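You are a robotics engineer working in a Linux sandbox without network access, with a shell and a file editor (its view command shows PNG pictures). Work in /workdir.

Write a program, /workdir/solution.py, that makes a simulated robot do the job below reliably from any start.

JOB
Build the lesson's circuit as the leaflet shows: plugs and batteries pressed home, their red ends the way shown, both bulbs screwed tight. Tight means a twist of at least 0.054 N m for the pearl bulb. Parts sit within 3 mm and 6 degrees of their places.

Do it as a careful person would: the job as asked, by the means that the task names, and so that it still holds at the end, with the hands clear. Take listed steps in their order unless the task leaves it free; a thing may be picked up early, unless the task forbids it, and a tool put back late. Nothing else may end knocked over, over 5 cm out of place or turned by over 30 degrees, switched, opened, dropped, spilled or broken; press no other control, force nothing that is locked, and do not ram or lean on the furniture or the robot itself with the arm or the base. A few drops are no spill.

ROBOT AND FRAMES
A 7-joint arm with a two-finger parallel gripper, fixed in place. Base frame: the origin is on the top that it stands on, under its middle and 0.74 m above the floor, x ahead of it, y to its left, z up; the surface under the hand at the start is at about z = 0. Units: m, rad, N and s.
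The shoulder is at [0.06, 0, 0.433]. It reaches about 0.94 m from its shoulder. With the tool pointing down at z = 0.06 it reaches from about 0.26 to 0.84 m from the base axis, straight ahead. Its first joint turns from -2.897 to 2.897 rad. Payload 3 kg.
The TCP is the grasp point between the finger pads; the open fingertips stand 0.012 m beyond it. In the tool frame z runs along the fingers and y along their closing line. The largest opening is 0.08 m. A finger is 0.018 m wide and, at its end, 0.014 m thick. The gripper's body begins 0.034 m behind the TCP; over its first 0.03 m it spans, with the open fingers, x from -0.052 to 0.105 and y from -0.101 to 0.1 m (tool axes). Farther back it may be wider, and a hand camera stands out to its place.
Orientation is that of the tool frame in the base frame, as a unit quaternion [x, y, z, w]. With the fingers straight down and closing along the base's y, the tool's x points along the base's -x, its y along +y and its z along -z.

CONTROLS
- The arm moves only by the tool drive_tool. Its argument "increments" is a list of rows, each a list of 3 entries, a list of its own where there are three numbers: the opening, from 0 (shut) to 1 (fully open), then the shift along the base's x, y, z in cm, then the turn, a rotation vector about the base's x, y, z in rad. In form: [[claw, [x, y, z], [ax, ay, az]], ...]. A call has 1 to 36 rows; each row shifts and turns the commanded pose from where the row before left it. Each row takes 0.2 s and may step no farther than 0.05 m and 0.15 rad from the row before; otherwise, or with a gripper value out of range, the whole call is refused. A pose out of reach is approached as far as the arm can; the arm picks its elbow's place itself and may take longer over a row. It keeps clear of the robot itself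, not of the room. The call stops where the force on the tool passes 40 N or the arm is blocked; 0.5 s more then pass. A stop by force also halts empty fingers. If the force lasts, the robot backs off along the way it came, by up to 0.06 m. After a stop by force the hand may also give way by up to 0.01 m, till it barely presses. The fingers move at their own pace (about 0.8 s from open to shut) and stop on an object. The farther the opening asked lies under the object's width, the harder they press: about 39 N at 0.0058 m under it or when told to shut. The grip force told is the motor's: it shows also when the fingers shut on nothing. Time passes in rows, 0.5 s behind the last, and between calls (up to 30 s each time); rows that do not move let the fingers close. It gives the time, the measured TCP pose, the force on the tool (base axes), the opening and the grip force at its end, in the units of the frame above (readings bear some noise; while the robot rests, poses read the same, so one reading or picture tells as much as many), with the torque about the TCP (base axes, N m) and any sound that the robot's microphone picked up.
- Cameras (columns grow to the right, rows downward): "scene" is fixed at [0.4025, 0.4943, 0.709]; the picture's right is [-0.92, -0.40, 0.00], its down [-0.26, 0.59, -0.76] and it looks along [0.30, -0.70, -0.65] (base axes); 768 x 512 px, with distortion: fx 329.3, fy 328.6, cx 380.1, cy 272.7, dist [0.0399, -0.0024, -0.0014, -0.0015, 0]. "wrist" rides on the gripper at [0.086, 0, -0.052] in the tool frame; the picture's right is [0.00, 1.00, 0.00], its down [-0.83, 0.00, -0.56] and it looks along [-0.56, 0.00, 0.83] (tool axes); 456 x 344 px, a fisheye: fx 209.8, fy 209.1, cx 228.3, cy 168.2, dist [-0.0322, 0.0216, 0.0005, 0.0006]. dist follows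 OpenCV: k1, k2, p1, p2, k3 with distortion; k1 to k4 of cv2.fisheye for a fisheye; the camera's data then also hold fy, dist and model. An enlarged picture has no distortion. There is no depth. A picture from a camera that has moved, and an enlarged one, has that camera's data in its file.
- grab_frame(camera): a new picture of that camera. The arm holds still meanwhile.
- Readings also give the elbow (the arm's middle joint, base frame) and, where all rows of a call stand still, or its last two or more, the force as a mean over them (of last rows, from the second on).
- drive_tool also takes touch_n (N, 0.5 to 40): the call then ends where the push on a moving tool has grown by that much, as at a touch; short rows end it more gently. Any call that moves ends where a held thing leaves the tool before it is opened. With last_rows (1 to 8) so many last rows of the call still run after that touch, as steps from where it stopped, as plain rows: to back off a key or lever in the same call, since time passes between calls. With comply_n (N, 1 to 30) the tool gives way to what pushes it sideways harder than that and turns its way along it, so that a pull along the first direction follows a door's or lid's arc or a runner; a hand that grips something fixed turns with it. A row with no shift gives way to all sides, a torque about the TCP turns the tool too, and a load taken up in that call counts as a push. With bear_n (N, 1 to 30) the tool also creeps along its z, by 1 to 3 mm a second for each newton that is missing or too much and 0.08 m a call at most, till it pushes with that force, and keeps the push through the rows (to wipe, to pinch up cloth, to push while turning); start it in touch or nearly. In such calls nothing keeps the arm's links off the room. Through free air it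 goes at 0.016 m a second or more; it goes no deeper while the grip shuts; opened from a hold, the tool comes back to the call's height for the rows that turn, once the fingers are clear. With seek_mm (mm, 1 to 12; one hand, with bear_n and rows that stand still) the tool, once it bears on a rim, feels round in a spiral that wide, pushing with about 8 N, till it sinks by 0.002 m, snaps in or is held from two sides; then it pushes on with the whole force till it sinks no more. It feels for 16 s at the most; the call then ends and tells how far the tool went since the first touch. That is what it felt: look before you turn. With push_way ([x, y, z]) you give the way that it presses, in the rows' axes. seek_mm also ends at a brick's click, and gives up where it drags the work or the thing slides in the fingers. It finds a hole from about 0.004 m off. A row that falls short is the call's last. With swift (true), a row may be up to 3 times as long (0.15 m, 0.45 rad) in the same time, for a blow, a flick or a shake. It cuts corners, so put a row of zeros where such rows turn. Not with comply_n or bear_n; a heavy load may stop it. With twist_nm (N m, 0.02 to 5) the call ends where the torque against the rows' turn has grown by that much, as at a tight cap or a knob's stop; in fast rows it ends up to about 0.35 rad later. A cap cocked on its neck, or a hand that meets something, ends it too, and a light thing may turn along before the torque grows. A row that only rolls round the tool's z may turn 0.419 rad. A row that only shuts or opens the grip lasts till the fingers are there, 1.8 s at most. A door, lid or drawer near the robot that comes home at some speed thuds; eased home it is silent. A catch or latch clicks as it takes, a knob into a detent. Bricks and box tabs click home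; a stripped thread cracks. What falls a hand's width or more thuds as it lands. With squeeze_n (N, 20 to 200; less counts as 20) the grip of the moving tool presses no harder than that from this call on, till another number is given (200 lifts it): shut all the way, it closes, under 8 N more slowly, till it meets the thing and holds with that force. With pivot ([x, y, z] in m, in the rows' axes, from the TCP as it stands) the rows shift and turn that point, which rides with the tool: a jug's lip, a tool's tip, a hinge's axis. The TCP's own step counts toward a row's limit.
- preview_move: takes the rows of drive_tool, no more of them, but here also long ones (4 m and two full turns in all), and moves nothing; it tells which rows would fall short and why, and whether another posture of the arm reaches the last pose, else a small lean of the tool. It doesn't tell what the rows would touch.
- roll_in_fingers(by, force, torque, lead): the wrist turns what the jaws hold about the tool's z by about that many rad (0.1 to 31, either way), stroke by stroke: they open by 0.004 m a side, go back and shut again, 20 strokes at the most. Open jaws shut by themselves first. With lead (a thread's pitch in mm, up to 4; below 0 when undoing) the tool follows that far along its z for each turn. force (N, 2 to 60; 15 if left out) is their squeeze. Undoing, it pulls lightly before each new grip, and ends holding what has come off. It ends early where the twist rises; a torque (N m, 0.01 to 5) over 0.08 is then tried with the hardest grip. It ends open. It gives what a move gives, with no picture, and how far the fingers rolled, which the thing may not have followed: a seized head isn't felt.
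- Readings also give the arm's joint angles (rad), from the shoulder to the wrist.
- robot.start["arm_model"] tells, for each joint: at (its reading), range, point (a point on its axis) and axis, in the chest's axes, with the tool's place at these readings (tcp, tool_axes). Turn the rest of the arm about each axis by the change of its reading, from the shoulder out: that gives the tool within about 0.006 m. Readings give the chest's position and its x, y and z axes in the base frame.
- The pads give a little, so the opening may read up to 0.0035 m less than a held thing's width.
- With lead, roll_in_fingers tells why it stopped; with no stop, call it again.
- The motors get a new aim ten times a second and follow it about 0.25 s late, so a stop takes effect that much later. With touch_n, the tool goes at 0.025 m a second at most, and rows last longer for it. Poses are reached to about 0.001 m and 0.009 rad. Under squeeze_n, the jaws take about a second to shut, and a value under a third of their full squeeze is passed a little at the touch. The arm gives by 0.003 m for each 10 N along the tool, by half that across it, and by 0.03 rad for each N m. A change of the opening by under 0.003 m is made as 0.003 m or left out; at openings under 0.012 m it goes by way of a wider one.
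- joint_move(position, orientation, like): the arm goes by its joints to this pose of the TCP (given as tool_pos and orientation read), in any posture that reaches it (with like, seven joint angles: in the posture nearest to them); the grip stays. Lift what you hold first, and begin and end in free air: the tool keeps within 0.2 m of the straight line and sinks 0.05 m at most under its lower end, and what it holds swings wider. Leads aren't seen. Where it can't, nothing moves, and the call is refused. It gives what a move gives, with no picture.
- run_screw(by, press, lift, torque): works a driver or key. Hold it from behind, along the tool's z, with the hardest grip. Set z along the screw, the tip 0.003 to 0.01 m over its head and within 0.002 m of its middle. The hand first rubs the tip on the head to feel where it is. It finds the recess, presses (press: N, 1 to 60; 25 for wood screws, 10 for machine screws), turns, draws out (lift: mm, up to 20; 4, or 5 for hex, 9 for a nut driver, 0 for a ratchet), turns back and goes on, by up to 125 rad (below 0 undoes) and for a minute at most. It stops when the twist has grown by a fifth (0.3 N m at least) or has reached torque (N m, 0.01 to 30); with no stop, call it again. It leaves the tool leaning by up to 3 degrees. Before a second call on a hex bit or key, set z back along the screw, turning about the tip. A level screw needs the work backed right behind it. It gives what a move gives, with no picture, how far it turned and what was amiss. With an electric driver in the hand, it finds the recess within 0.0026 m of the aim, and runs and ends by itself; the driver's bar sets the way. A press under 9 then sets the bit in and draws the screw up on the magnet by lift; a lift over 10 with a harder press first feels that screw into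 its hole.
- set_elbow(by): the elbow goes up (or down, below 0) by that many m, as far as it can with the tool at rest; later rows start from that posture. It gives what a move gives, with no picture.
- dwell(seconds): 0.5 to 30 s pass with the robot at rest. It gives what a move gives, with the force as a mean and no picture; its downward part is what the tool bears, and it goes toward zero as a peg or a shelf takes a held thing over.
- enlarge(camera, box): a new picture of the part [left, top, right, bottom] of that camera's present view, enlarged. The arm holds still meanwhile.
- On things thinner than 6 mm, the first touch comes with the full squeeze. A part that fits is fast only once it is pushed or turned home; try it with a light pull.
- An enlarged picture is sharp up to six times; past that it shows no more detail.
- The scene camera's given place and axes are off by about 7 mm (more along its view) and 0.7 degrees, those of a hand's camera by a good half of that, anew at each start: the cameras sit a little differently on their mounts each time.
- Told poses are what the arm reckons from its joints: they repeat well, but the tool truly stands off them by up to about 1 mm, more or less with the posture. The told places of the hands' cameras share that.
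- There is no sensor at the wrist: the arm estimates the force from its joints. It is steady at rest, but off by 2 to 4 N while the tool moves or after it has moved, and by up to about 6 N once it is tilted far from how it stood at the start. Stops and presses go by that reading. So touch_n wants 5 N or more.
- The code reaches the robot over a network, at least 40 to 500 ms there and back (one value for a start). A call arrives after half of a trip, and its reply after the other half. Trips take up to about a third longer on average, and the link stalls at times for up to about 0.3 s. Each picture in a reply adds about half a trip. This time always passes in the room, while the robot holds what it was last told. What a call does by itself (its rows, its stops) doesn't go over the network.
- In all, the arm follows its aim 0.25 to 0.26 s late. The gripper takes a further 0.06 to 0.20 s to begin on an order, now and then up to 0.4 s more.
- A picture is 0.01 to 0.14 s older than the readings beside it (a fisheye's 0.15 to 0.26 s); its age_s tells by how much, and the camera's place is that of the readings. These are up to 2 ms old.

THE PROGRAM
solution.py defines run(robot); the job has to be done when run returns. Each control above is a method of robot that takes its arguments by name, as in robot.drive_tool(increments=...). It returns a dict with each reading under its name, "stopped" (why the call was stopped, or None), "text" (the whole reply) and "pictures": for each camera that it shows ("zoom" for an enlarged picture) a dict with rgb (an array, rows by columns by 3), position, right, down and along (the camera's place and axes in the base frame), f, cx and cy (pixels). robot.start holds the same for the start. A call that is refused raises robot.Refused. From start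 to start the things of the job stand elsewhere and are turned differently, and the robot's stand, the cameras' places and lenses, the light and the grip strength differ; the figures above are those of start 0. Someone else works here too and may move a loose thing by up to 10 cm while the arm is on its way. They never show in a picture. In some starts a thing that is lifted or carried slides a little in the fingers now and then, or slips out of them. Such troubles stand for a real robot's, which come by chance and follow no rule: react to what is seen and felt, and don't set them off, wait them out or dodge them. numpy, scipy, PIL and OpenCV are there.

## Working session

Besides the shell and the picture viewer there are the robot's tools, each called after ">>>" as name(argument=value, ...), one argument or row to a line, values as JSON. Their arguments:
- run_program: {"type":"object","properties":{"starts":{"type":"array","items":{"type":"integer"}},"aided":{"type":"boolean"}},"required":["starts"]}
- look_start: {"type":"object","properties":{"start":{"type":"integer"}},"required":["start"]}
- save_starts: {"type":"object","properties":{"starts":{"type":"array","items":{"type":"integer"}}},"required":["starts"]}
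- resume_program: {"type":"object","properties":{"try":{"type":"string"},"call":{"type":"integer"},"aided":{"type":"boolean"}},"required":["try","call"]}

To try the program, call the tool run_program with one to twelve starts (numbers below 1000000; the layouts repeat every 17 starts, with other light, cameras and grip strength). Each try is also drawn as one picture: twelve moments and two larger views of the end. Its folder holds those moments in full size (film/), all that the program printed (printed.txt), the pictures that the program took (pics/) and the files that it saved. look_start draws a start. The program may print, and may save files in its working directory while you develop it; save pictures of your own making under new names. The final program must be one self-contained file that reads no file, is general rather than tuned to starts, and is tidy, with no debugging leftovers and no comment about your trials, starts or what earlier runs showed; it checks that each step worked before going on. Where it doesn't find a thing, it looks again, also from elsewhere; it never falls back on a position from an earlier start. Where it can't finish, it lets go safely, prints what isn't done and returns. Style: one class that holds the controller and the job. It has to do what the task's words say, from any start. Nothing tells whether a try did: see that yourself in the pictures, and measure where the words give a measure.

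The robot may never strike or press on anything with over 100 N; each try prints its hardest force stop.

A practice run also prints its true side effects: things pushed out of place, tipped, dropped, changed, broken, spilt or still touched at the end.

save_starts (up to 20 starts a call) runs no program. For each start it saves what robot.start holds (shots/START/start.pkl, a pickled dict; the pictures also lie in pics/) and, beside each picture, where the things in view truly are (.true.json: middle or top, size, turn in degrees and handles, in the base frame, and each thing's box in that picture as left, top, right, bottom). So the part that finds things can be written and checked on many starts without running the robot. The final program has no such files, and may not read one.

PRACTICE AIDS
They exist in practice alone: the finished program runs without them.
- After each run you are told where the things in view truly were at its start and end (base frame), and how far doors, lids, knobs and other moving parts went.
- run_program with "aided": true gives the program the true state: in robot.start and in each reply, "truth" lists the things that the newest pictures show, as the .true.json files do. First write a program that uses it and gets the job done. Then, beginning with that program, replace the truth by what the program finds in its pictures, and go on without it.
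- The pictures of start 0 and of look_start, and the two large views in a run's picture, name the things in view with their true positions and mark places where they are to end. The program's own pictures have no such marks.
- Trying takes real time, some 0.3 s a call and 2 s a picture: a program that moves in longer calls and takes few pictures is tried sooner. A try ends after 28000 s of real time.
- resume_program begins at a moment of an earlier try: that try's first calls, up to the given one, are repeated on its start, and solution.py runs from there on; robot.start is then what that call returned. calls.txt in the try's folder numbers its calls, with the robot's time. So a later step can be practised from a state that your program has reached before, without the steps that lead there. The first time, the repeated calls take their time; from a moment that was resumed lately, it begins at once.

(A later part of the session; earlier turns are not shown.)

View /workdir/runs/002_start1/pics/000_scene.png

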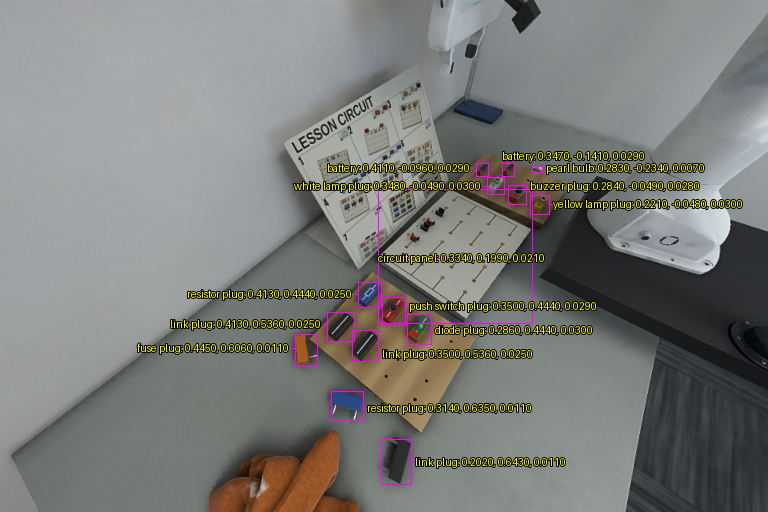

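```bash
cd /workdir; cat > lay.py <<'E'
import json,numpy as np,pickle
for s in range(17):
    T={}
    L=[]
    for c in ('scene','wrist'):
        for t in json.load(open(f'shots/{s}/pics/000_{c}.true.json'))['things']:
            k=(t['name'],tuple(t['centre']))
            if k not in T: T[k]=t;L.append(t)
    d=pickle.load(open(f'shots/{s}/start.pkl','rb'))
    p=[t for t in L if t['name']=='circuit panel'][0]
    a=np.radians(p['yaw']);R=np.array([[np.cos(a),-np.sin(a)],[np.sin(a),np.cos(a)]])
    print('== start',s,'panel',p['centre'],p['size'],p['yaw'],'tool',d['tool_pos'],d['orientation'],'cam',d['pictures']['scene']['position'], 'chest',d['chest position'])
    for t in sorted(L,key=lambda t:t['name']):
        if t is p: continue
        q=R.T@(np.array(t['centre'][:2])-p['centre'][:2])
        print('   %-18s'%t['name'],t['centre'],'r=%.2f'%np.hypot(*t['centre'][:2]),'loc',q.round(3),'yaw',(t['yaw']-p['yaw']+180)%360-180,'tilt',t['tilt'],t['size'], [k for k in t if k not in('name','centre','size','yaw','tilt','foot_top_z','box')])
E
python3 lay.py
python3 -c "
from PIL import Image
for k in range(3):
    im=Image.new('RGB',(768*2,512*3))
    for i in range(6):
        s=k*6+i
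        if s>16: break
        im.paste(Image.open(f'shots/{s}/pics/000_scene.png'),(768*(i%2),512*(i//2)))
    im.save(f'pics/sheet{k}.png')
"
```

```text
== start 0 panel [0.369, -0.079, 0.021] [0.32, 0.24, 0.042] -136.0 tool [0.4721, -0.111, 0.3459] [0.0, 1.0, 0.0, 0.0] cam [0.4025 0.4943 0.709 ] chest [0.0001, -0.0001, 0.433]
   battery            [0.151, -0.344, 0.029] r=0.38 loc [0.341 0.039] yaw 1.0 tilt 0 [0.05, 0.014, 0.014] []
   battery            [0.228, -0.356, 0.029] r=0.42 loc [0.294 0.101] yaw 1.0 tilt 0 [0.05, 0.014, 0.014] []
   buzzer plug        [0.171, -0.233, 0.028] r=0.29 loc [ 0.249 -0.027] yaw 1.0 tilt 0 [0.054, 0.022, 0.042] []
   diode plug         [0.516, 0.112, 0.03] r=0.53 loc [-0.238 -0.035] yaw 1.0 tilt 0 [0.054, 0.022, 0.046] []
   fuse plug          [0.581, 0.177, 0.025] r=0.61 loc [-0.33  -0.037] yaw 1.0 tilt 0 [0.054, 0.022, 0.035] []
   link plug          [0.472, 0.156, 0.025] r=0.50 loc [-0.237 -0.097] yaw 1.0 tilt 0 [0.054, 0.022, 0.035] []
   link plug          [0.608, 0.283, 0.011] r=0.67 loc [-0.423 -0.094] yaw -5.0 tilt 90 [0.054, 0.022, 0.035] []
   link plug          [0.671, 0.087, 0.025] r=0.68 loc [-0.333  0.09 ] yaw 1.0 tilt 0 [0.054, 0.022, 0.035] []
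   pearl bulb         [0.006, -0.298, 0.007] r=0.30 loc [ 0.413 -0.095] yaw 114.0 tilt 79 [0.017, 0.017, 0.028] []
   pearl bulb         [0.067, -0.368, 0.007] r=0.37 loc [ 0.418 -0.002] yaw -4.0 tilt 79 [0.017, 0.017, 0.028] []
   push switch plug   [0.561, 0.066, 0.029] r=0.56 loc [-0.239  0.029] yaw 1.0 tilt 0 [0.054, 0.022, 0.044] []
   resistor plug      [0.674, 0.21, 0.011] r=0.71 loc [-0.42   0.004] yaw -40.0 tilt 90 [0.054, 0.022, 0.035] []
   resistor plug      [0.752, 0.145, 0.011] r=0.77 loc [-0.431  0.105] yaw 70.0 tilt 90 [0.054, 0.022, 0.035] []
   white lamp plug    [0.216, -0.279, 0.03] r=0.35 loc [0.249 0.038] yaw 1.0 tilt 0 [0.054, 0.022, 0.045] []
   yellow lamp plug   [0.127, -0.189, 0.03] r=0.23 loc [ 0.25  -0.089] yaw 1.0 tilt 0 [0.054, 0.022, 0.045] []
== start 1 panel [0.334, 0.199, 0.021] [0.32, 0.24, 0.042] -93.0 tool [0.4793, 0.0736, 0.332] [0.0, 1.0, 0.0, 0.0] cam [0.2227 0.6465 0.5475] chest [0.0, -0.0001, 0.433]
   battery            [0.347, -0.141, 0.029] r=0.37 loc [0.339 0.031] yaw 2.0 tilt 0 [0.05, 0.014, 0.014] []
   battery            [0.411, -0.096, 0.029] r=0.42 loc [0.291 0.092] yaw 2.0 tilt 0 [0.05, 0.014, 0.014] []
   buzzer plug        [0.284, -0.049, 0.028] r=0.29 loc [ 0.25  -0.037] yaw 2.0 tilt 0 [0.054, 0.022, 0.042] []
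   diode plug         [0.286, 0.444, 0.03] r=0.53 loc [-0.242 -0.061] yaw 3.0 tilt 0 [0.054, 0.022, 0.046] []
   fuse plug          [0.445, 0.606, 0.011] r=0.75 loc [-0.412  0.09 ] yaw -124.0 tilt 90 [0.054, 0.022, 0.035] []
   link plug          [0.202, 0.643, 0.011] r=0.67 loc [-0.436 -0.155] yaw 19.0 tilt 90 [0.054, 0.022, 0.035] []
   link plug          [0.35, 0.536, 0.025] r=0.64 loc [-0.337 -0.002] yaw 3.0 tilt 0 [0.054, 0.022, 0.035] []
   link plug          [0.413, 0.536, 0.025] r=0.68 loc [-0.341  0.061] yaw 3.0 tilt 0 [0.054, 0.022, 0.035] []
   pearl bulb         [0.283, -0.234, 0.007] r=0.37 loc [ 0.435 -0.028] yaw 9.0 tilt 79 [0.017, 0.017, 0.028] []
   pearl bulb         [0.381, -0.224, 0.007] r=0.44 loc [0.42  0.069] yaw -101.0 tilt 79 [0.017, 0.017, 0.028] []
   push switch plug   [0.35, 0.444, 0.029] r=0.57 loc [-0.246  0.003] yaw 3.0 tilt 0 [0.054, 0.022, 0.044] []
   resistor plug      [0.314, 0.635, 0.011] r=0.71 loc [-0.434 -0.043] yaw 116.0 tilt 90 [0.054, 0.022, 0.035] []
   resistor plug      [0.413, 0.444, 0.025] r=0.61 loc [-0.249  0.066] yaw 3.0 tilt 0 [0.054, 0.022, 0.035] []
   white lamp plug    [0.348, -0.049, 0.03] r=0.35 loc [0.247 0.027] yaw 2.0 tilt 0 [0.054, 0.022, 0.045] []
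   yellow lamp plug   [0.221, -0.048, 0.03] r=0.23 loc [ 0.253 -0.1  ] yaw 2.0 tilt 0 [0.054, 0.022, 0.045] []
== start 2 panel [0.293, 0.258, 0.021] [0.32, 0.24, 0.042] -91.0 tool [0.5116, 0.1544, 0.2772] [0.0, 1.0, 0.0, -0.001] cam [0.2223 0.6471 0.7071] chest [0.0001, -0.0, 0.433]
   battery            [0.3, -0.086, 0.029] r=0.31 loc [0.344 0.013] yaw 1.0 tilt 0 [0.05, 0.014, 0.014] []
   battery            [0.363, -0.04, 0.029] r=0.37 loc [0.297 0.075] yaw 1.0 tilt 0 [0.05, 0.014, 0.014] []
   buzzer plug        [0.236, 0.006, 0.028] r=0.24 loc [ 0.253 -0.053] yaw 1.0 tilt 0 [0.054, 0.022, 0.042] []
   diode plug         [0.236, 0.494, 0.03] r=0.55 loc [-0.235 -0.061] yaw 1.0 tilt 0 [0.054, 0.022, 0.046] []
   fuse plug          [0.236, 0.586, 0.025] r=0.63 loc [-0.327 -0.063] yaw 1.0 tilt 0 [0.054, 0.022, 0.035] []
   link plug          [0.193, 0.69, 0.011] r=0.72 loc [-0.43  -0.108] yaw 69.0 tilt 90 [0.054, 0.022, 0.035] []
   link plug          [0.294, 0.68, 0.011] r=0.74 loc [-0.422 -0.006] yaw 39.0 tilt 90 [0.054, 0.022, 0.035] []
   link plug          [0.363, 0.586, 0.025] r=0.69 loc [-0.329  0.064] yaw 1.0 tilt 0 [0.054, 0.022, 0.035] []
   pearl bulb         [0.235, -0.155, 0.007] r=0.28 loc [ 0.414 -0.051] yaw 11.0 tilt 79 [0.017, 0.017, 0.028] []
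   pearl bulb         [0.309, -0.151, 0.007] r=0.34 loc [0.409 0.023] yaw -178.0 tilt 79 [0.017, 0.017, 0.028] []
   push switch plug   [0.3, 0.494, 0.029] r=0.58 loc [-0.236  0.003] yaw 1.0 tilt 0 [0.054, 0.022, 0.044] []
   resistor plug      [0.074, 0.577, 0.011] r=0.58 loc [-0.315 -0.225] yaw 36.0 tilt 90 [0.054, 0.022, 0.035] []
   resistor plug      [0.379, 0.68, 0.011] r=0.78 loc [-0.423  0.079] yaw 115.0 tilt 90 [0.054, 0.022, 0.035] []
   white lamp plug    [0.148, -0.164, 0.011] r=0.22 loc [ 0.424 -0.138] yaw -122.0 tilt 90 [0.054, 0.022, 0.045] []
   yellow lamp plug   [0.173, 0.006, 0.03] r=0.17 loc [ 0.254 -0.116] yaw 1.0 tilt 0 [0.054, 0.022, 0.045] []
== start 3 panel [0.302, 0.199, 0.021] [0.32, 0.24, 0.042] -96.0 tool [0.0603, 0.5231, 0.3383] [0.001, 1.0, 0.001, 0.0] cam [0.2182 0.6447 0.5439] chest [-0.0001, 0.0, 0.4331]
   battery            [0.35, -0.136, 0.029] r=0.38 loc [0.328 0.083] yaw 6.0 tilt 0 [0.05, 0.014, 0.014] []
   battery            [0.413, -0.09, 0.029] r=0.42 loc [0.276 0.141] yaw 6.0 tilt 0 [0.05, 0.014, 0.014] []
   buzzer plug        [0.286, -0.044, 0.028] r=0.29 loc [0.243 0.009] yaw 6.0 tilt 0 [0.054, 0.022, 0.042] []
   diode plug         [0.286, 0.444, 0.03] r=0.53 loc [-0.242 -0.042] yaw 6.0 tilt 0 [0.054, 0.022, 0.046] []
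   fuse plug          [0.286, 0.536, 0.025] r=0.61 loc [-0.333 -0.051] yaw 6.0 tilt 0 [0.054, 0.022, 0.035] []
   link plug          [0.196, 0.627, 0.011] r=0.66 loc [-0.415 -0.15 ] yaw 4.0 tilt 90 [0.054, 0.022, 0.035] []
   link plug          [0.184, 0.492, 0.024] r=0.53 loc [-0.279 -0.148] yaw -174.0 tilt 9 [0.054, 0.022, 0.035] []
   link plug          [0.545, 0.558, 0.011] r=0.78 loc [-0.382  0.204] yaw -157.0 tilt 90 [0.054, 0.022, 0.035] []
   pearl bulb         [0.468, -0.051, 0.007] r=0.47 loc [0.231 0.191] yaw 101.0 tilt 79 [0.017, 0.017, 0.028] []
   pearl bulb         [0.184, -0.203, 0.007] r=0.27 loc [ 0.412 -0.075] yaw -68.0 tilt 79 [0.017, 0.017, 0.028] []
   push switch plug   [0.335, 0.634, 0.011] r=0.72 loc [-0.436 -0.013] yaw -75.0 tilt 90 [0.054, 0.022, 0.044] []
   resistor plug      [0.26, 0.611, 0.011] r=0.66 loc [-0.405 -0.085] yaw -94.0 tilt 90 [0.054, 0.022, 0.035] []
   resistor plug      [0.413, 0.444, 0.025] r=0.61 loc [-0.255  0.085] yaw 6.0 tilt 0 [0.054, 0.022, 0.035] []
   white lamp plug    [0.323, -0.244, 0.011] r=0.40 loc [0.438 0.067] yaw 2.0 tilt 90 [0.054, 0.022, 0.045] []
   yellow lamp plug   [0.223, -0.044, 0.03] r=0.23 loc [ 0.25  -0.053] yaw 6.0 tilt 0 [0.054, 0.022, 0.045] []
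== start 4 panel [0.32, 0.098, 0.021] [0.32, 0.24, 0.042] -91.0 tool [0.4201, -0.1368, 0.3389] [0.0, 1.0, 0.0, 0.0] cam [0.2211 0.4959 0.7073] chest [-0.0001, 0.0, 0.4331]
   battery            [0.35, -0.236, 0.029] r=0.42 loc [0.333 0.036] yaw 1.0 tilt 0 [0.05, 0.014, 0.014] []
   battery            [0.413, -0.19, 0.029] r=0.45 loc [0.286 0.098] yaw 1.0 tilt 0 [0.05, 0.014, 0.014] []
   buzzer plug        [0.286, -0.144, 0.028] r=0.32 loc [ 0.243 -0.03 ] yaw 1.0 tilt 0 [0.054, 0.022, 0.042] []
   diode plug         [0.285, 0.338, 0.03] r=0.44 loc [-0.239 -0.039] yaw -1.0 tilt 0 [0.054, 0.022, 0.046] []
   fuse plug          [0.294, 0.529, 0.011] r=0.61 loc [-0.43  -0.034] yaw -79.0 tilt 90 [0.054, 0.022, 0.035] []
   link plug          [0.548, 0.517, 0.011] r=0.75 loc [-0.423  0.221] yaw -177.0 tilt 90 [0.054, 0.022, 0.035] []
   link plug          [0.352, 0.428, 0.025] r=0.55 loc [-0.331  0.026] yaw -1.0 tilt 0 [0.054, 0.022, 0.035] []
   link plug          [0.452, 0.532, 0.011] r=0.70 loc [-0.436  0.124] yaw 116.0 tilt 90 [0.054, 0.022, 0.035] []
   pearl bulb         [0.162, -0.334, 0.007] r=0.37 loc [ 0.435 -0.15 ] yaw -106.0 tilt 79 [0.017, 0.017, 0.028] []
   pearl bulb         [0.262, -0.329, 0.007] r=0.42 loc [ 0.428 -0.051] yaw -55.0 tilt 79 [0.017, 0.017, 0.028] []
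   push switch plug   [0.349, 0.336, 0.029] r=0.48 loc [-0.238  0.025] yaw -1.0 tilt 0 [0.054, 0.022, 0.044] []
   resistor plug      [0.213, 0.524, 0.011] r=0.57 loc [-0.424 -0.114] yaw -116.0 tilt 90 [0.054, 0.022, 0.035] []
   resistor plug      [0.412, 0.335, 0.025] r=0.53 loc [-0.239  0.088] yaw -1.0 tilt 0 [0.054, 0.022, 0.035] []
   white lamp plug    [0.399, -0.334, 0.011] r=0.52 loc [0.431 0.087] yaw -76.0 tilt 90 [0.054, 0.022, 0.045] []
   yellow lamp plug   [0.223, -0.144, 0.03] r=0.27 loc [ 0.244 -0.093] yaw 1.0 tilt 0 [0.054, 0.022, 0.045] []
== start 5 panel [0.306, -0.18, 0.021] [0.32, 0.24, 0.042] -136.0 tool [0.5561, 0.0634, 0.256] [0.0, 1.0, 0.0, 0.0] cam [ 0.0533 -0.4974  0.7132] chest [0.0, 0.0002, 0.433]
   battery            [0.081, -0.414, 0.029] r=0.42 loc [0.324 0.012] yaw 1.0 tilt 0 [0.05, 0.014, 0.014] []
   battery            [0.158, -0.426, 0.029] r=0.45 loc [0.277 0.074] yaw 1.0 tilt 0 [0.05, 0.014, 0.014] []
   buzzer plug        [-0.061, -0.412, 0.011] r=0.42 loc [ 0.425 -0.088] yaw 176.0 tilt 90 [0.054, 0.022, 0.042] []
   diode plug         [0.445, 0.041, 0.03] r=0.45 loc [-0.254 -0.062] yaw 1.0 tilt 0 [0.054, 0.022, 0.046] []
   fuse plug          [0.479, 0.22, 0.011] r=0.53 loc [-0.402 -0.168] yaw -54.0 tilt 90 [0.054, 0.022, 0.035] []
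   link plug          [0.401, 0.086, 0.025] r=0.41 loc [-0.253 -0.125] yaw 1.0 tilt 0 [0.054, 0.022, 0.035] []
   link plug          [0.617, 0.115, 0.011] r=0.63 loc [-0.429  0.004] yaw -96.0 tilt 90 [0.054, 0.022, 0.035] []
   link plug          [0.6, 0.016, 0.025] r=0.60 loc [-0.348  0.063] yaw 1.0 tilt 0 [0.054, 0.022, 0.035] []
   pearl bulb         [-0.009, -0.325, 0.027] r=0.33 loc [ 0.327 -0.115] yaw -89.0 tilt 0 [0.017, 0.017, 0.028] []
   pearl bulb         [-0.019, -0.417, 0.007] r=0.42 loc [ 0.398 -0.055] yaw -28.0 tilt 79 [0.017, 0.017, 0.028] []
   push switch plug   [0.491, -0.004, 0.029] r=0.49 loc [-0.255  0.002] yaw 1.0 tilt 0 [0.054, 0.022, 0.044] []
   resistor plug      [0.578, 0.183, 0.011] r=0.61 loc [-0.448 -0.072] yaw 114.0 tilt 90 [0.054, 0.022, 0.035] []
   resistor plug      [0.688, 0.053, 0.011] r=0.69 loc [-0.437  0.098] yaw 80.0 tilt 90 [0.054, 0.022, 0.035] []
   white lamp plug    [0.146, -0.349, 0.03] r=0.38 loc [0.232 0.01 ] yaw 1.0 tilt 0 [0.054, 0.022, 0.045] []
   yellow lamp plug   [0.056, -0.26, 0.03] r=0.27 loc [ 0.235 -0.116] yaw 1.0 tilt 0 [0.054, 0.022, 0.045] []
== start 6 panel [0.275, 0.298, 0.021] [0.32, 0.24, 0.042] -87.0 tool [0.5029, 0.2468, 0.2656] [0.0, 1.0, 0.0, 0.001] cam [0.2233 0.6482 0.5556] chest [-0.0, -0.0002, 0.4332]
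   battery            [0.334, -0.045, 0.029] r=0.34 loc [0.346 0.041] yaw -7.0 tilt 0 [0.05, 0.014, 0.014] []
   battery            [0.4, -0.003, 0.029] r=0.40 loc [0.307 0.109] yaw -7.0 tilt 0 [0.05, 0.014, 0.014] []
   buzzer plug        [0.268, -0.128, 0.011] r=0.30 loc [ 0.425 -0.029] yaw 171.0 tilt 90 [0.054, 0.022, 0.042] []
   circuit leaflet    [0.574, 0.31, 0.133] r=0.65 loc [0.004 0.299] yaw -3.0 tilt 0 [0.42, 0.193, 0.265] []
   diode plug         [0.286, 0.544, 0.03] r=0.61 loc [-0.245  0.024] yaw -3.0 tilt 0 [0.054, 0.022, 0.046] []
   fuse plug          [0.267, 0.732, 0.011] r=0.78 loc [-0.434  0.015] yaw -8.0 tilt 90 [0.054, 0.022, 0.035] []
   link plug          [0.223, 0.544, 0.025] r=0.59 loc [-0.248 -0.039] yaw -3.0 tilt 0 [0.054, 0.022, 0.035] []
   link plug          [0.358, 0.741, 0.011] r=0.82 loc [-0.438  0.106] yaw 152.0 tilt 90 [0.054, 0.022, 0.035] []
   link plug          [0.183, 0.735, 0.011] r=0.76 loc [-0.441 -0.069] yaw 88.0 tilt 90 [0.054, 0.022, 0.035] []
   pearl bulb         [0.298, -0.111, 0.007] r=0.32 loc [0.41  0.002] yaw -39.0 tilt 79 [0.017, 0.017, 0.028] []
   push switch plug   [0.35, 0.544, 0.029] r=0.65 loc [-0.242  0.088] yaw -3.0 tilt 0 [0.054, 0.022, 0.044] []
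   resistor plug      [0.441, 0.691, 0.024] r=0.82 loc [-0.384  0.186] yaw 81.0 tilt 5 [0.054, 0.022, 0.035] []
   resistor plug      [0.413, 0.544, 0.025] r=0.68 loc [-0.238  0.151] yaw -3.0 tilt 0 [0.054, 0.022, 0.035] []
   white lamp plug    [0.34, 0.047, 0.03] r=0.34 loc [0.254 0.052] yaw -7.0 tilt 0 [0.054, 0.022, 0.045] []
   yellow lamp plug   [0.214, 0.056, 0.03] r=0.22 loc [ 0.238 -0.074] yaw -7.0 tilt 0 [0.054, 0.022, 0.045] []
== start 7 panel [0.31, 0.206, 0.021] [0.32, 0.24, 0.042] -92.0 tool [0.4713, 0.1144, 0.2926] [0.001, 1.0, 0.0, 0.0] cam [0.2247 0.4998 0.7077] chest [0.0001, 0.0003, 0.4331]
   battery            [0.34, -0.142, 0.029] r=0.37 loc [0.347 0.042] yaw -10.0 tilt 0 [0.05, 0.014, 0.014] []
   battery            [0.411, -0.11, 0.029] r=0.43 loc [0.312 0.112] yaw -10.0 tilt 0 [0.05, 0.014, 0.014] []
   buzzer plug        [0.296, -0.038, 0.028] r=0.30 loc [ 0.244 -0.005] yaw -10.0 tilt 0 [0.054, 0.022, 0.042] []
   diode plug         [0.287, 0.441, 0.03] r=0.53 loc [-0.234 -0.031] yaw 3.0 tilt 0 [0.054, 0.022, 0.046] []
   fuse plug          [0.49, 0.438, 0.011] r=0.66 loc [-0.238  0.172] yaw 26.0 tilt 90 [0.054, 0.022, 0.035] []
   link plug          [0.329, 0.622, 0.011] r=0.70 loc [-0.416  0.004] yaw 94.0 tilt 90 [0.054, 0.022, 0.035] []
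   link plug          [0.349, 0.534, 0.025] r=0.64 loc [-0.329  0.028] yaw 3.0 tilt 0 [0.054, 0.022, 0.035] []
   link plug          [0.437, 0.627, 0.011] r=0.76 loc [-0.425  0.112] yaw -91.0 tilt 90 [0.054, 0.022, 0.035] []
   pearl bulb         [0.185, -0.217, 0.007] r=0.29 loc [ 0.427 -0.11 ] yaw -137.0 tilt 79 [0.017, 0.017, 0.028] []
   pearl bulb         [0.348, -0.226, 0.007] r=0.41 loc [0.43  0.053] yaw -33.0 tilt 79 [0.017, 0.017, 0.028] []
   push switch plug   [0.351, 0.442, 0.029] r=0.56 loc [-0.237  0.033] yaw 3.0 tilt 0 [0.054, 0.022, 0.044] []
   resistor plug      [0.206, 0.634, 0.011] r=0.67 loc [-0.424 -0.119] yaw -66.0 tilt 90 [0.054, 0.022, 0.035] []
   resistor plug      [0.414, 0.443, 0.025] r=0.61 loc [-0.24   0.096] yaw 3.0 tilt 0 [0.054, 0.022, 0.035] []
   white lamp plug    [0.243, -0.285, 0.011] r=0.37 loc [ 0.493 -0.05 ] yaw 70.0 tilt 90 [0.054, 0.022, 0.045] []
   yellow lamp plug   [0.235, -0.025, 0.03] r=0.24 loc [ 0.233 -0.067] yaw -10.0 tilt 0 [0.054, 0.022, 0.045] []
== start 8 panel [0.434, 0.006, 0.021] [0.32, 0.24, 0.042] -135.0 tool [0.4812, -0.0591, 0.3059] [0.0, 1.0, 0.0, 0.0] cam [0.4022 0.4945 0.5548] chest [0.0001, -0.0, 0.433]
   battery            [0.222, -0.273, 0.029] r=0.35 loc [0.347 0.047] yaw 0.0 tilt 0 [0.05, 0.014, 0.014] []
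< truncated lines 131-143 >
...] []
   yellow lamp plug   [0.197, -0.118, 0.03] r=0.23 loc [ 0.255 -0.08 ] yaw 0.0 tilt 0 [0.054, 0.022, 0.045] []
== start 9 panel [0.294, 0.257, 0.021] [0.32, 0.24, 0.042] -88.0 tool [0.3167, 0.3677, 0.3066] [0.0, 1.0, 0.0, 0.0] cam [0.0503 0.6459 0.5533] chest [0.0001, -0.0001, 0.433]
   battery            [0.3, -0.086, 0.029] r=0.31 loc [ 0.343 -0.006] yaw -2.0 tilt 0 [0.05, 0.014, 0.014] []
   battery            [0.363, -0.04, 0.029] r=0.37 loc [0.299 0.059] yaw -2.0 tilt 0 [0.05, 0.014, 0.014] []
   buzzer plug        [0.149, -0.186, 0.011] r=0.24 loc [ 0.438 -0.16 ] yaw -3.0 tilt 90 [0.054, 0.022, 0.042] []
   diode plug         [0.236, 0.494, 0.03] r=0.55 loc [-0.239 -0.05 ] yaw -2.0 tilt 0 [0.054, 0.022, 0.046] []
   fuse plug          [0.332, 0.695, 0.011] r=0.77 loc [-0.436  0.053] yaw 89.0 tilt 90 [0.054, 0.022, 0.035] []
   link plug          [0.173, 0.494, 0.025] r=0.52 loc [-0.241 -0.113] yaw -2.0 tilt 0 [0.054, 0.022, 0.035] []
   link plug          [0.169, 0.694, 0.018] r=0.71 loc [-0.441 -0.11 ] yaw 87.0 tilt 180 [0.054, 0.022, 0.035] []
   link plug          [0.462, 0.589, 0.011] r=0.75 loc [-0.326  0.179] yaw -142.0 tilt 90 [0.054, 0.022, 0.035] []
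   pearl bulb         [0.391, -0.167, 0.007] r=0.43 loc [0.427 0.082] yaw -4.0 tilt 79 [0.017, 0.017, 0.028] []
   pearl bulb         [0.274, -0.162, 0.007] r=0.32 loc [ 0.418 -0.035] yaw 9.0 tilt 79 [0.017, 0.017, 0.028] []
   push switch plug   [0.3, 0.494, 0.029] r=0.58 loc [-0.237  0.014] yaw -2.0 tilt 0 [0.054, 0.022, 0.044] []
   resistor plug      [0.247, 0.682, 0.011] r=0.73 loc [-0.426 -0.032] yaw -48.0 tilt 90 [0.054, 0.022, 0.035] []
   resistor plug      [0.363, 0.494, 0.025] r=0.61 loc [-0.234  0.077] yaw -2.0 tilt 0 [0.054, 0.022, 0.035] []
   white lamp plug    [0.3, 0.006, 0.03] r=0.30 loc [ 0.251 -0.003] yaw -2.0 tilt 0 [0.054, 0.022, 0.045] []
   yellow lamp plug   [0.173, 0.006, 0.03] r=0.17 loc [ 0.247 -0.13 ] yaw -2.0 tilt 0 [0.054, 0.022, 0.045] []
== start 10 panel [0.264, 0.101, 0.021] [0.32, 0.24, 0.042] -96.0 tool [0.4851, 0.2799, 0.268] [0.0, 1.0, 0.0, 0.001] cam [0.2203 0.4964 0.7131] chest [-0.0, -0.0, 0.433]
   battery            [0.3, -0.236, 0.029] r=0.38 loc [0.331 0.071] yaw 6.0 tilt 0 [0.05, 0.014, 0.014] []
   battery            [0.363, -0.19, 0.029] r=0.41 loc [0.279 0.129] yaw 6.0 tilt 0 [0.05, 0.014, 0.014] []
   buzzer plug        [0.236, -0.144, 0.028] r=0.28 loc [ 0.247 -0.002] yaw 6.0 tilt 0 [0.054, 0.022, 0.042] []
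   circuit leaflet    [0.524, 0.104, 0.133] r=0.53 loc [-0.03   0.258] yaw 5.0 tilt 0 [0.42, 0.193, 0.265] []
   diode plug         [0.236, 0.344, 0.03] r=0.42 loc [-0.239 -0.053] yaw 6.0 tilt 0 [0.054, 0.022, 0.046] []
   fuse plug          [0.229, 0.534, 0.011] r=0.58 loc [-0.427 -0.08 ] yaw 11.0 tilt 90 [0.054, 0.022, 0.035] []
   link plug          [0.153, 0.533, 0.011] r=0.55 loc [-0.418 -0.156] yaw 99.0 tilt 90 [0.054, 0.022, 0.035] []
   link plug          [0.294, 0.53, 0.011] r=0.61 loc [-0.43  -0.015] yaw -86.0 tilt 90 [0.054, 0.022, 0.035] []
   link plug          [0.387, 0.533, 0.011] r=0.66 loc [-0.442  0.077] yaw 75.0 tilt 90 [0.054, 0.022, 0.035] []
   pearl bulb         [0.138, -0.3, 0.007] r=0.33 loc [ 0.412 -0.083] yaw 126.0 tilt 79 [0.017, 0.017, 0.028] []
   push switch plug   [0.3, 0.344, 0.029] r=0.46 loc [-0.245  0.01 ] yaw 6.0 tilt 0 [0.054, 0.022, 0.044] []
   resistor plug      [0.173, 0.436, 0.025] r=0.47 loc [-0.324 -0.126] yaw 6.0 tilt 0 [0.054, 0.022, 0.035] []
   resistor plug      [0.363, 0.344, 0.025] r=0.50 loc [-0.252  0.073] yaw 6.0 tilt 0 [0.054, 0.022, 0.035] []
   white lamp plug    [0.3, -0.144, 0.03] r=0.33 loc [0.24  0.061] yaw 6.0 tilt 0 [0.054, 0.022, 0.045] []
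   yellow lamp plug   [0.173, -0.144, 0.03] r=0.23 loc [ 0.253 -0.065] yaw 6.0 tilt 0 [0.054, 0.022, 0.045] []
== start 11 panel [0.329, 0.195, 0.021] [0.32, 0.24, 0.042] -90.0 tool [0.2545, 0.3888, 0.3255] [0.0, 1.0, 0.0, 0.0] cam [0.3967 0.499  0.707 ] chest [-0.0001, -0.0, 0.4331]
   battery            [0.35, -0.136, 0.029] r=0.38 loc [0.331 0.021] yaw 0.0 tilt 0 [0.05, 0.014, 0.014] []
   battery            [0.413, -0.09, 0.029] r=0.42 loc [0.285 0.084] yaw 0.0 tilt 0 [0.05, 0.014, 0.014] []
   buzzer plug        [0.286, -0.044, 0.028] r=0.29 loc [ 0.239 -0.043] yaw 0.0 tilt 0 [0.054, 0.022, 0.042] []
   diode plug         [0.278, 0.438, 0.03] r=0.52 loc [-0.243 -0.051] yaw 1.0 tilt 0 [0.054, 0.022, 0.046] []
   fuse plug          [0.278, 0.53, 0.025] r=0.60 loc [-0.335 -0.051] yaw 1.0 tilt 0 [0.054, 0.022, 0.035] []
   link plug          [0.258, 0.618, 0.011] r=0.67 loc [-0.423 -0.071] yaw -109.0 tilt 90 [0.054, 0.022, 0.035] []
   link plug          [0.456, 0.637, 0.011] r=0.78 loc [-0.442  0.127] yaw 27.0 tilt 90 [0.054, 0.022, 0.035] []
   link plug          [0.405, 0.531, 0.025] r=0.67 loc [-0.336  0.076] yaw 1.0 tilt 0 [0.054, 0.022, 0.035] []
   pearl bulb         [0.266, -0.204, 0.007] r=0.34 loc [ 0.399 -0.063] yaw -169.0 tilt 79 [0.017, 0.017, 0.028] []
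   pearl bulb         [0.19, -0.243, 0.007] r=0.31 loc [ 0.438 -0.139] yaw -93.0 tilt 79 [0.017, 0.017, 0.028] []
   push switch plug   [0.342, 0.438, 0.029] r=0.56 loc [-0.243  0.013] yaw 1.0 tilt 0 [0.054, 0.022, 0.044] []
   resistor plug      [0.373, 0.624, 0.011] r=0.73 loc [-0.429  0.044] yaw -144.0 tilt 90 [0.054, 0.022, 0.035] []
   resistor plug      [0.405, 0.439, 0.025] r=0.60 loc [-0.244  0.076] yaw 1.0 tilt 0 [0.054, 0.022, 0.035] []
   white lamp plug    [0.361, -0.239, 0.011] r=0.43 loc [0.434 0.032] yaw 51.0 tilt 90 [0.054, 0.022, 0.045] []
   yellow lamp plug   [0.223, -0.044, 0.03] r=0.23 loc [ 0.239 -0.106] yaw 0.0 tilt 0 [0.054, 0.022, 0.045] []
== start 12 panel [0.288, 0.249, 0.021] [0.32, 0.24, 0.042] -86.0 tool [0.1939, 0.4816, 0.2726] [-0.001, 1.0, 0.001, 0.0] cam [0.3958 0.6494 0.7135] chest [0.0002, 0.0, 0.4329]
   battery            [0.295, -0.104, 0.029] r=0.31 loc [ 0.353 -0.018] yaw -8.0 tilt 0 [0.05, 0.014, 0.014] []
   battery            [0.361, -0.063, 0.029] r=0.37 loc [0.316 0.051] yaw -8.0 tilt 0 [0.05, 0.014, 0.014] []
   buzzer plug        [0.158, -0.199, 0.011] r=0.25 loc [ 0.438 -0.161] yaw 96.0 tilt 90 [0.054, 0.022, 0.042] []
   diode plug         [0.215, 0.669, 0.011] r=0.70 loc [-0.424 -0.044] yaw -99.0 tilt 90 [0.054, 0.022, 0.046] []
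   fuse plug          [0.307, 0.699, 0.011] r=0.76 loc [-0.448  0.05 ] yaw 83.0 tilt 90 [0.054, 0.022, 0.035] []
   link plug          [0.444, 0.49, 0.011] r=0.66 loc [-0.23   0.172] yaw -14.0 tilt 90 [0.054, 0.022, 0.035] []
   link plug          [0.3, 0.586, 0.025] r=0.66 loc [-0.335  0.035] yaw -4.0 tilt 0 [0.054, 0.022, 0.035] []
   link plug          [0.39, 0.673, 0.011] r=0.78 loc [-0.416  0.131] yaw 54.0 tilt 90 [0.054, 0.022, 0.035] []
   pearl bulb         [0.315, -0.174, 0.007] r=0.36 loc [ 0.424 -0.003] yaw 80.0 tilt 79 [0.017, 0.017, 0.028] []
   pearl bulb         [0.231, -0.1, 0.027] r=0.25 loc [ 0.344 -0.081] yaw -98.0 tilt 0 [0.017, 0.017, 0.028] []
   push switch plug   [0.3, 0.494, 0.029] r=0.58 loc [-0.244  0.029] yaw -4.0 tilt 0 [0.054, 0.022, 0.044] []
   resistor plug      [0.144, 0.682, 0.011] r=0.70 loc [-0.442 -0.113] yaw -76.0 tilt 90 [0.054, 0.022, 0.035] []
   resistor plug      [0.363, 0.494, 0.025] r=0.61 loc [-0.239  0.092] yaw -4.0 tilt 0 [0.054, 0.022, 0.035] []
   white lamp plug    [0.301, -0.013, 0.03] r=0.30 loc [ 0.262 -0.005] yaw -8.0 tilt 0 [0.054, 0.022, 0.045] []
   yellow lamp plug   [0.175, -0.004, 0.03] r=0.18 loc [ 0.245 -0.13 ] yaw -8.0 tilt 0 [0.054, 0.022, 0.045] []
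== start 13 panel [0.344, 0.21, 0.021] [0.32, 0.24, 0.042] -89.0 tool [0.503, 0.2454, 0.2534] [0.0, 1.0, 0.0, 0.0] cam [0.2196 0.6461 0.7133] chest [0.0001, -0.0, 0.433]
   battery            [0.353, -0.127, 0.029] r=0.38 loc [0.337 0.003] yaw 1.0 tilt 0 [0.05, 0.014, 0.014] []
   battery            [0.415, -0.078, 0.029] r=0.42 loc [0.289 0.066] yaw 1.0 tilt 0 [0.05, 0.014, 0.014] []
   buzzer plug        [0.286, -0.038, 0.028] r=0.29 loc [ 0.247 -0.062] yaw 1.0 tilt 0 [0.054, 0.022, 0.042] []
   diode plug         [0.286, 0.444, 0.03] r=0.53 loc [-0.235 -0.054] yaw -1.0 tilt 0 [0.054, 0.022, 0.046] []
   fuse plug          [0.292, 0.619, 0.011] r=0.68 loc [-0.41  -0.045] yaw -89.0 tilt 90 [0.054, 0.022, 0.035] []
   link plug          [0.223, 0.444, 0.025] r=0.50 loc [-0.236 -0.117] yaw -1.0 tilt 0 [0.054, 0.022, 0.035] []
   link plug          [0.459, 0.63, 0.011] r=0.78 loc [-0.418  0.122] yaw -48.0 tilt 90 [0.054, 0.022, 0.035] []
   link plug          [0.413, 0.536, 0.025] r=0.68 loc [-0.325  0.075] yaw -1.0 tilt 0 [0.054, 0.022, 0.035] []
   pearl bulb         [0.193, -0.225, 0.007] r=0.30 loc [ 0.432 -0.159] yaw -60.0 tilt 79 [0.017, 0.017, 0.028] []
   pearl bulb         [0.365, -0.252, 0.007] r=0.44 loc [0.462 0.013] yaw -58.0 tilt 79 [0.017, 0.017, 0.028] []
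   push switch plug   [0.35, 0.444, 0.029] r=0.57 loc [-0.234  0.01 ] yaw -1.0 tilt 0 [0.054, 0.022, 0.044] []
   resistor plug      [0.199, 0.628, 0.011] r=0.66 loc [-0.42  -0.138] yaw 67.0 tilt 90 [0.054, 0.022, 0.035] []
   resistor plug      [0.432, 0.429, 0.025] r=0.61 loc [-0.217  0.092] yaw -76.0 tilt 0 [0.054, 0.022, 0.035] []
   white lamp plug    [0.303, -0.227, 0.011] r=0.38 loc [ 0.436 -0.049] yaw -12.0 tilt 90 [0.054, 0.022, 0.045] []
   yellow lamp plug   [0.223, -0.04, 0.03] r=0.23 loc [ 0.248 -0.125] yaw 1.0 tilt 0 [0.054, 0.022, 0.045] []
== start 14 panel [0.364, -0.08, 0.021] [0.32, 0.24, 0.042] -140.0 tool [0.3269, -0.448, 0.341] [-0.001, 1.0, 0.0, 0.0] cam [0.4017 0.4942 0.7174] chest [-0.0, -0.0001, 0.4329]
   battery            [0.151, -0.344, 0.029] r=0.38 loc [0.333 0.065] yaw 5.0 tilt 0 [0.05, 0.014, 0.014] []
   battery            [0.228, -0.356, 0.029] r=0.42 loc [0.282 0.124] yaw 5.0 tilt 0 [0.05, 0.014, 0.014] []
   buzzer plug        [0.171, -0.233, 0.028] r=0.29 loc [ 0.246 -0.007] yaw 5.0 tilt 0 [0.054, 0.022, 0.042] []
   diode plug         [0.516, 0.112, 0.03] r=0.53 loc [-0.24  -0.049] yaw 5.0 tilt 0 [0.054, 0.022, 0.046] []
   fuse plug          [0.619, 0.284, 0.011] r=0.68 loc [-0.429 -0.115] yaw 90.0 tilt 90 [0.054, 0.022, 0.035] []
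   link plug          [0.472, 0.156, 0.025] r=0.50 loc [-0.234 -0.111] yaw 5.0 tilt 0 [0.054, 0.022, 0.035] []
   link plug          [0.749, 0.145, 0.011] r=0.76 loc [-0.44   0.075] yaw -95.0 tilt 90 [0.054, 0.022, 0.035] []
   link plug          [0.668, 0.204, 0.011] r=0.70 loc [-0.415 -0.022] yaw -31.0 tilt 90 [0.054, 0.022, 0.035] []
   pearl bulb         [0.014, -0.31, 0.007] r=0.31 loc [ 0.416 -0.049] yaw -25.0 tilt 79 [0.017, 0.017, 0.028] []
   pearl bulb         [0.017, -0.331, 0.007] r=0.33 loc [ 0.427 -0.031] yaw -120.0 tilt 79 [0.017, 0.017, 0.028] []
   push switch plug   [0.561, 0.066, 0.029] r=0.56 loc [-0.245  0.015] yaw 5.0 tilt 0 [0.054, 0.022, 0.044] []
   resistor plug      [0.537, 0.221, 0.025] r=0.58 loc [-0.326 -0.119] yaw 5.0 tilt 0 [0.054, 0.022, 0.035] []
   resistor plug      [0.606, 0.022, 0.025] r=0.61 loc [-0.251  0.077] yaw 5.0 tilt 0 [0.054, 0.022, 0.035] []
   white lamp plug    [0.04, -0.393, 0.011] r=0.40 loc [0.449 0.032] yaw 88.0 tilt 90 [0.054, 0.022, 0.045] []
   yellow lamp plug   [0.127, -0.189, 0.03] r=0.23 loc [ 0.252 -0.069] yaw 5.0 tilt 0 [0.054, 0.022, 0.045] []
== start 15 panel [0.373, -0.073, 0.021] [0.32, 0.24, 0.042] -135.0 tool [0.3672, -0.2968, 0.3296] [0.0, 1.0, 0.0, 0.0] cam [0.4033 0.4956 0.7083] chest [-0.0, 0.0001, 0.433]
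   battery            [0.151, -0.344, 0.029] r=0.38 loc [0.349 0.035] yaw 0.0 tilt 0 [0.05, 0.014, 0.014] []
   battery            [0.228, -0.356, 0.029] r=0.42 loc [0.303 0.098] yaw 0.0 tilt 0 [0.05, 0.014, 0.014] []
   buzzer plug        [0.127, -0.457, 0.011] r=0.47 loc [0.445 0.098] yaw -59.0 tilt 90 [0.054, 0.022, 0.042] []
   circuit leaflet    [0.537, -0.286, 0.133] r=0.61 loc [0.035 0.267] yaw 1.0 tilt 0 [0.42, 0.193, 0.265] []
   diode plug         [0.516, 0.112, 0.03] r=0.53 loc [-0.232 -0.03 ] yaw 0.0 tilt 0 [0.054, 0.022, 0.046] []
   fuse plug          [0.581, 0.177, 0.025] r=0.61 loc [-0.324 -0.03 ] yaw 0.0 tilt 0 [0.054, 0.022, 0.035] []
   link plug          [0.472, 0.156, 0.025] r=0.50 loc [-0.232 -0.092] yaw 0.0 tilt 0 [0.054, 0.022, 0.035] []
   link plug          [0.626, 0.132, 0.025] r=0.64 loc [-0.324  0.034] yaw 0.0 tilt 0 [0.054, 0.022, 0.035] []
   link plug          [0.689, -0.014, 0.011] r=0.69 loc [-0.265  0.182] yaw -27.0 tilt 90 [0.054, 0.022, 0.035] []
   pearl bulb         [0.082, -0.365, 0.007] r=0.37 loc [0.412 0.001] yaw 174.0 tilt 79 [0.017, 0.017, 0.028] []
   push switch plug   [0.561, 0.066, 0.029] r=0.56 loc [-0.231  0.035] yaw 0.0 tilt 0 [0.054, 0.022, 0.044] []
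   resistor plug      [0.652, 0.239, 0.011] r=0.69 loc [-0.418 -0.023] yaw -140.0 tilt 90 [0.054, 0.022, 0.035] []
   resistor plug      [0.72, 0.161, 0.011] r=0.74 loc [-0.411  0.08 ] yaw -91.0 tilt 90 [0.054, 0.022, 0.035] []
   white lamp plug    [0.216, -0.279, 0.03] r=0.35 loc [0.257 0.035] yaw 0.0 tilt 0 [0.054, 0.022, 0.045] []
   yellow lamp plug   [0.127, -0.189, 0.03] r=0.23 loc [ 0.256 -0.092] yaw 0.0 tilt 0 [0.054, 0.022, 0.045] []
== start 16 panel [0.338, 0.293, 0.021] [0.32, 0.24, 0.042] -92.0 tool [0.47, 0.1199, 0.3173] [0.0, 1.0, 0.0, 0.0] cam [0.0547 0.4983 0.548 ] chest [-0.0001, -0.0001, 0.4331]
   battery            [0.35, -0.036, 0.029] r=0.35 loc [0.328 0.023] yaw 2.0 tilt 0 [0.05, 0.014, 0.014] []
   battery            [0.413, 0.01, 0.029] r=0.41 loc [0.28  0.085] yaw 2.0 tilt 0 [0.05, 0.014, 0.014] []
   buzzer plug        [0.328, -0.135, 0.011] r=0.35 loc [0.428 0.005] yaw 123.0 tilt 90 [0.054, 0.022, 0.042] []
   diode plug         [0.279, 0.541, 0.03] r=0.61 loc [-0.246 -0.068] yaw 3.0 tilt 0 [0.054, 0.022, 0.046] []
   fuse plug          [0.493, 0.602, 0.011] r=0.78 loc [-0.314  0.144] yaw -164.0 tilt 90 [0.054, 0.022, 0.035] []
   link plug          [0.285, 0.718, 0.011] r=0.77 loc [-0.423 -0.068] yaw -106.0 tilt 90 [0.054, 0.022, 0.035] []
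   link plug          [0.423, 0.728, 0.011] r=0.84 loc [-0.438  0.07 ] yaw -85.0 tilt 90 [0.054, 0.022, 0.035] []
   link plug          [0.405, 0.634, 0.025] r=0.75 loc [-0.343  0.055] yaw 3.0 tilt 0 [0.054, 0.022, 0.035] []
   pearl bulb         [0.219, -0.14, 0.007] r=0.26 loc [ 0.437 -0.104] yaw 150.0 tilt 79 [0.017, 0.017, 0.028] []
   pearl bulb         [0.286, -0.036, 0.027] r=0.29 loc [ 0.331 -0.04 ] yaw -88.0 tilt 0 [0.017, 0.017, 0.028] []
   push switch plug   [0.343, 0.541, 0.029] r=0.64 loc [-0.248 -0.004] yaw 3.0 tilt 0 [0.054, 0.022, 0.044] []
   resistor plug      [0.214, 0.708, 0.011] r=0.74 loc [-0.41  -0.138] yaw 84.0 tilt 90 [0.054, 0.022, 0.035] []
   resistor plug      [0.406, 0.542, 0.025] r=0.68 loc [-0.251  0.059] yaw 3.0 tilt 0 [0.054, 0.022, 0.035] []
   white lamp plug    [0.35, 0.056, 0.03] r=0.35 loc [0.236 0.02 ] yaw 2.0 tilt 0 [0.054, 0.022, 0.045] []
   yellow lamp plug   [0.223, 0.056, 0.03] r=0.23 loc [ 0.241 -0.107] yaw 2.0 tilt 0 [0.054, 0.022, 0.045] []
```

View /workdir/pics/sheet0.png

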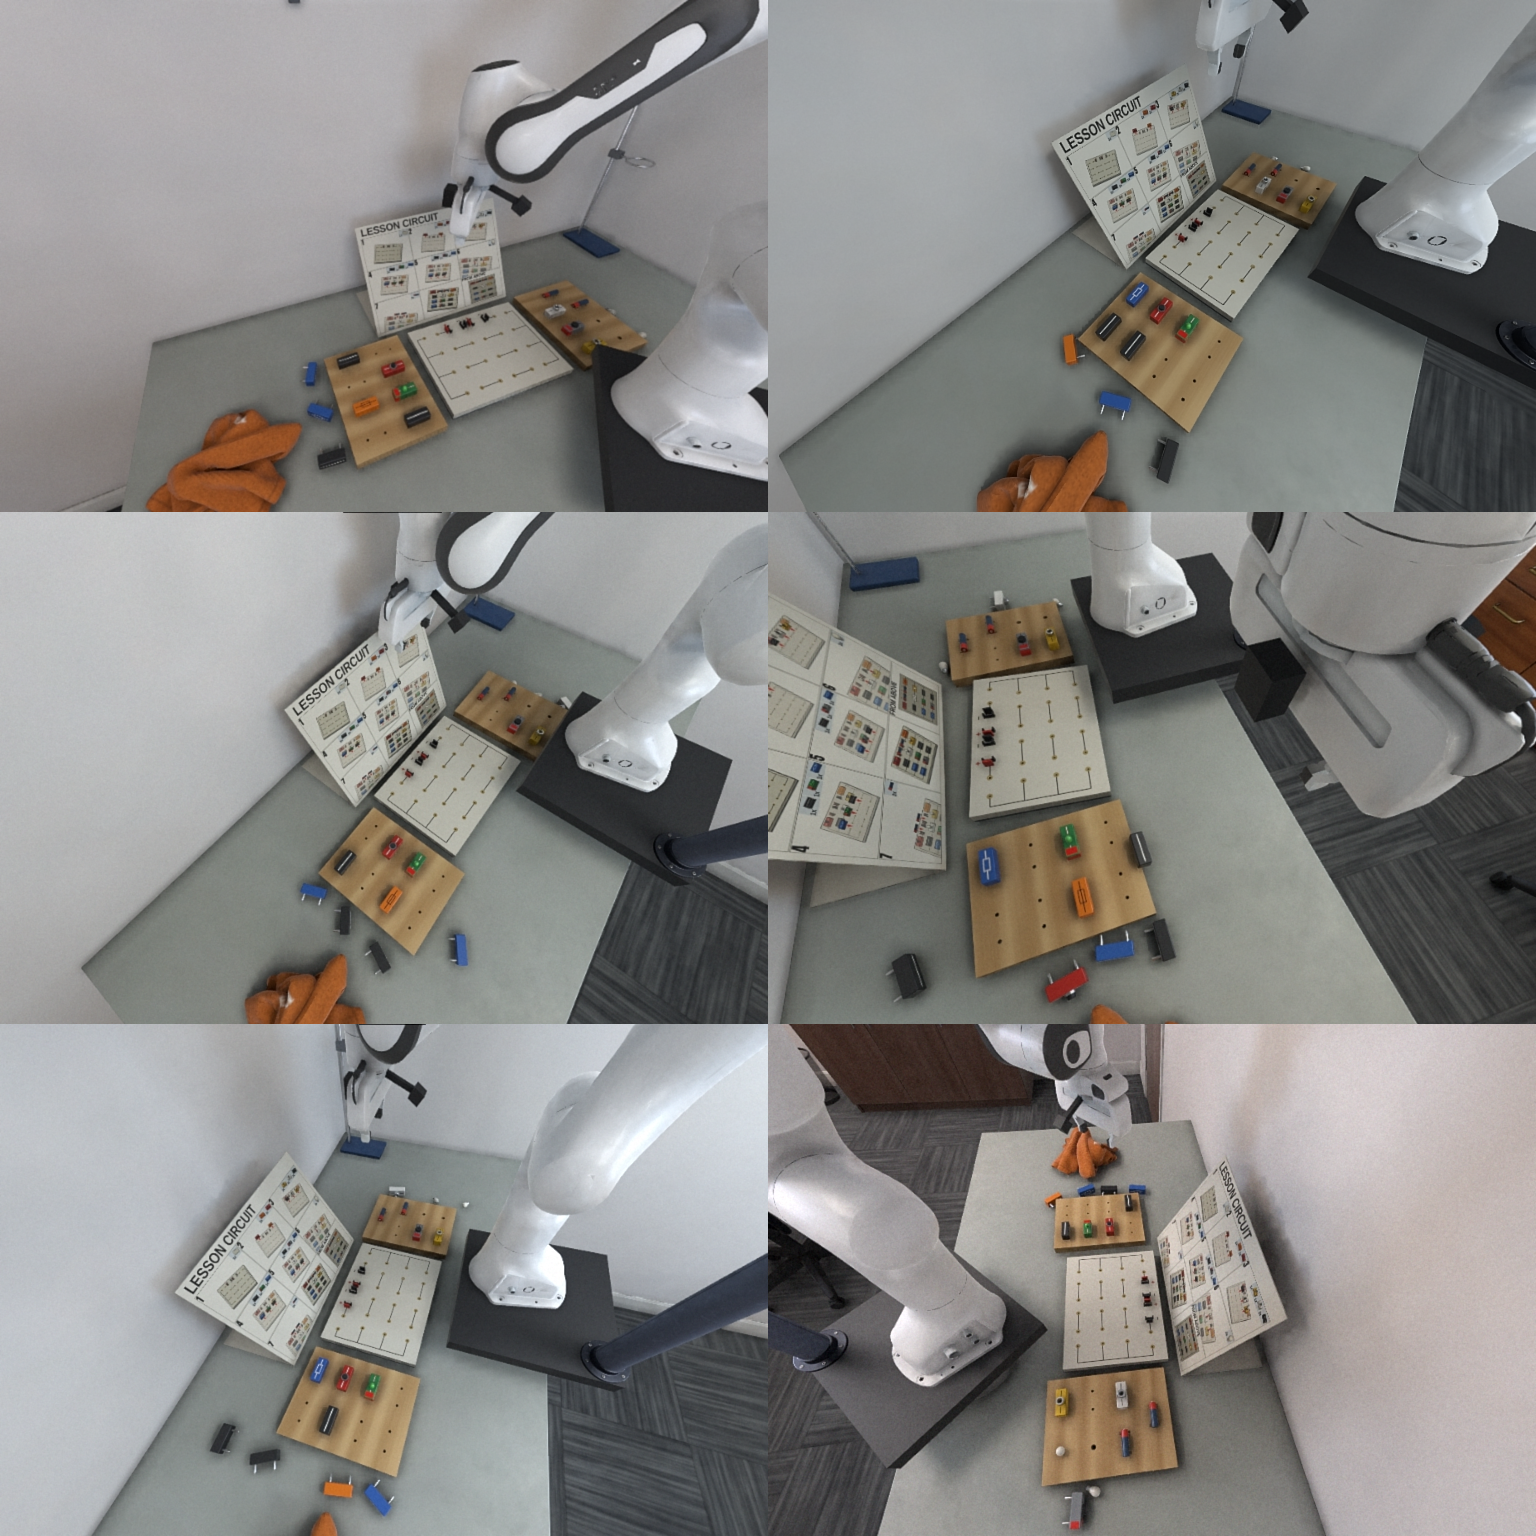

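```bash
cd /workdir; pip list 2>/dev/null; python3 -c "import cv2,scipy,numpy;print(cv2.__version__,scipy.__version__,numpy.__version__)"; free -g; df -h /workdir; which gcc g++ cc
```

```text
4.12.0 1.16.1 2.3.5
               total        used        free      shared  buff/cache   available
Mem:               3           0           3           0           0           3
Swap:              0           0           0
Filesystem      Size  Used Avail Use% Mounted on
/dev/vda        252G  1.4G   80G   2% /which: no gcc in (/usr/local/sbin:/usr/local/bin:/usr/sbin:/usr/bin:/sbin:/bin)
which: no g++ in (/usr/local/sbin:/usr/local/bin:/usr/sbin:/usr/bin:/sbin:/bin)
which: no cc in (/usr/local/sbin:/usr/local/bin:/usr/sbin:/usr/bin:/sbin:/bin)
```

```bash
cd /workdir; cat > solution.py <<'E'
import numpy as np
def run(robot):
    T=robot.start['truth']
    print(T)
    print(robot.start['text'])
    r=robot.enlarge(camera='scene',box=[275,60,455,270])
    print(r['text'])
    print({k:(v.shape if k=='rgb' else v) for k,v in r['pictures']['zoom'].items()})
    r=robot.enlarge(camera='scene',box=[330,130,450,250])
    r=robot.enlarge(camera='scene',box=[370,180,540,320])
    r=robot.enlarge(camera='wrist',box=[114,86,342,258])
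    print({k:(v.shape if k=='rgb' else v) for k,v in r['pictures']['zoom'].items()})
    r=robot.drive_tool(increments=[[1,[0,0,1],[0,0,0]]])
    print(r['text'], r.keys(), r['pictures'].keys())
    print([m for m in dir(robot)])
E
```

```text
(no output)
```

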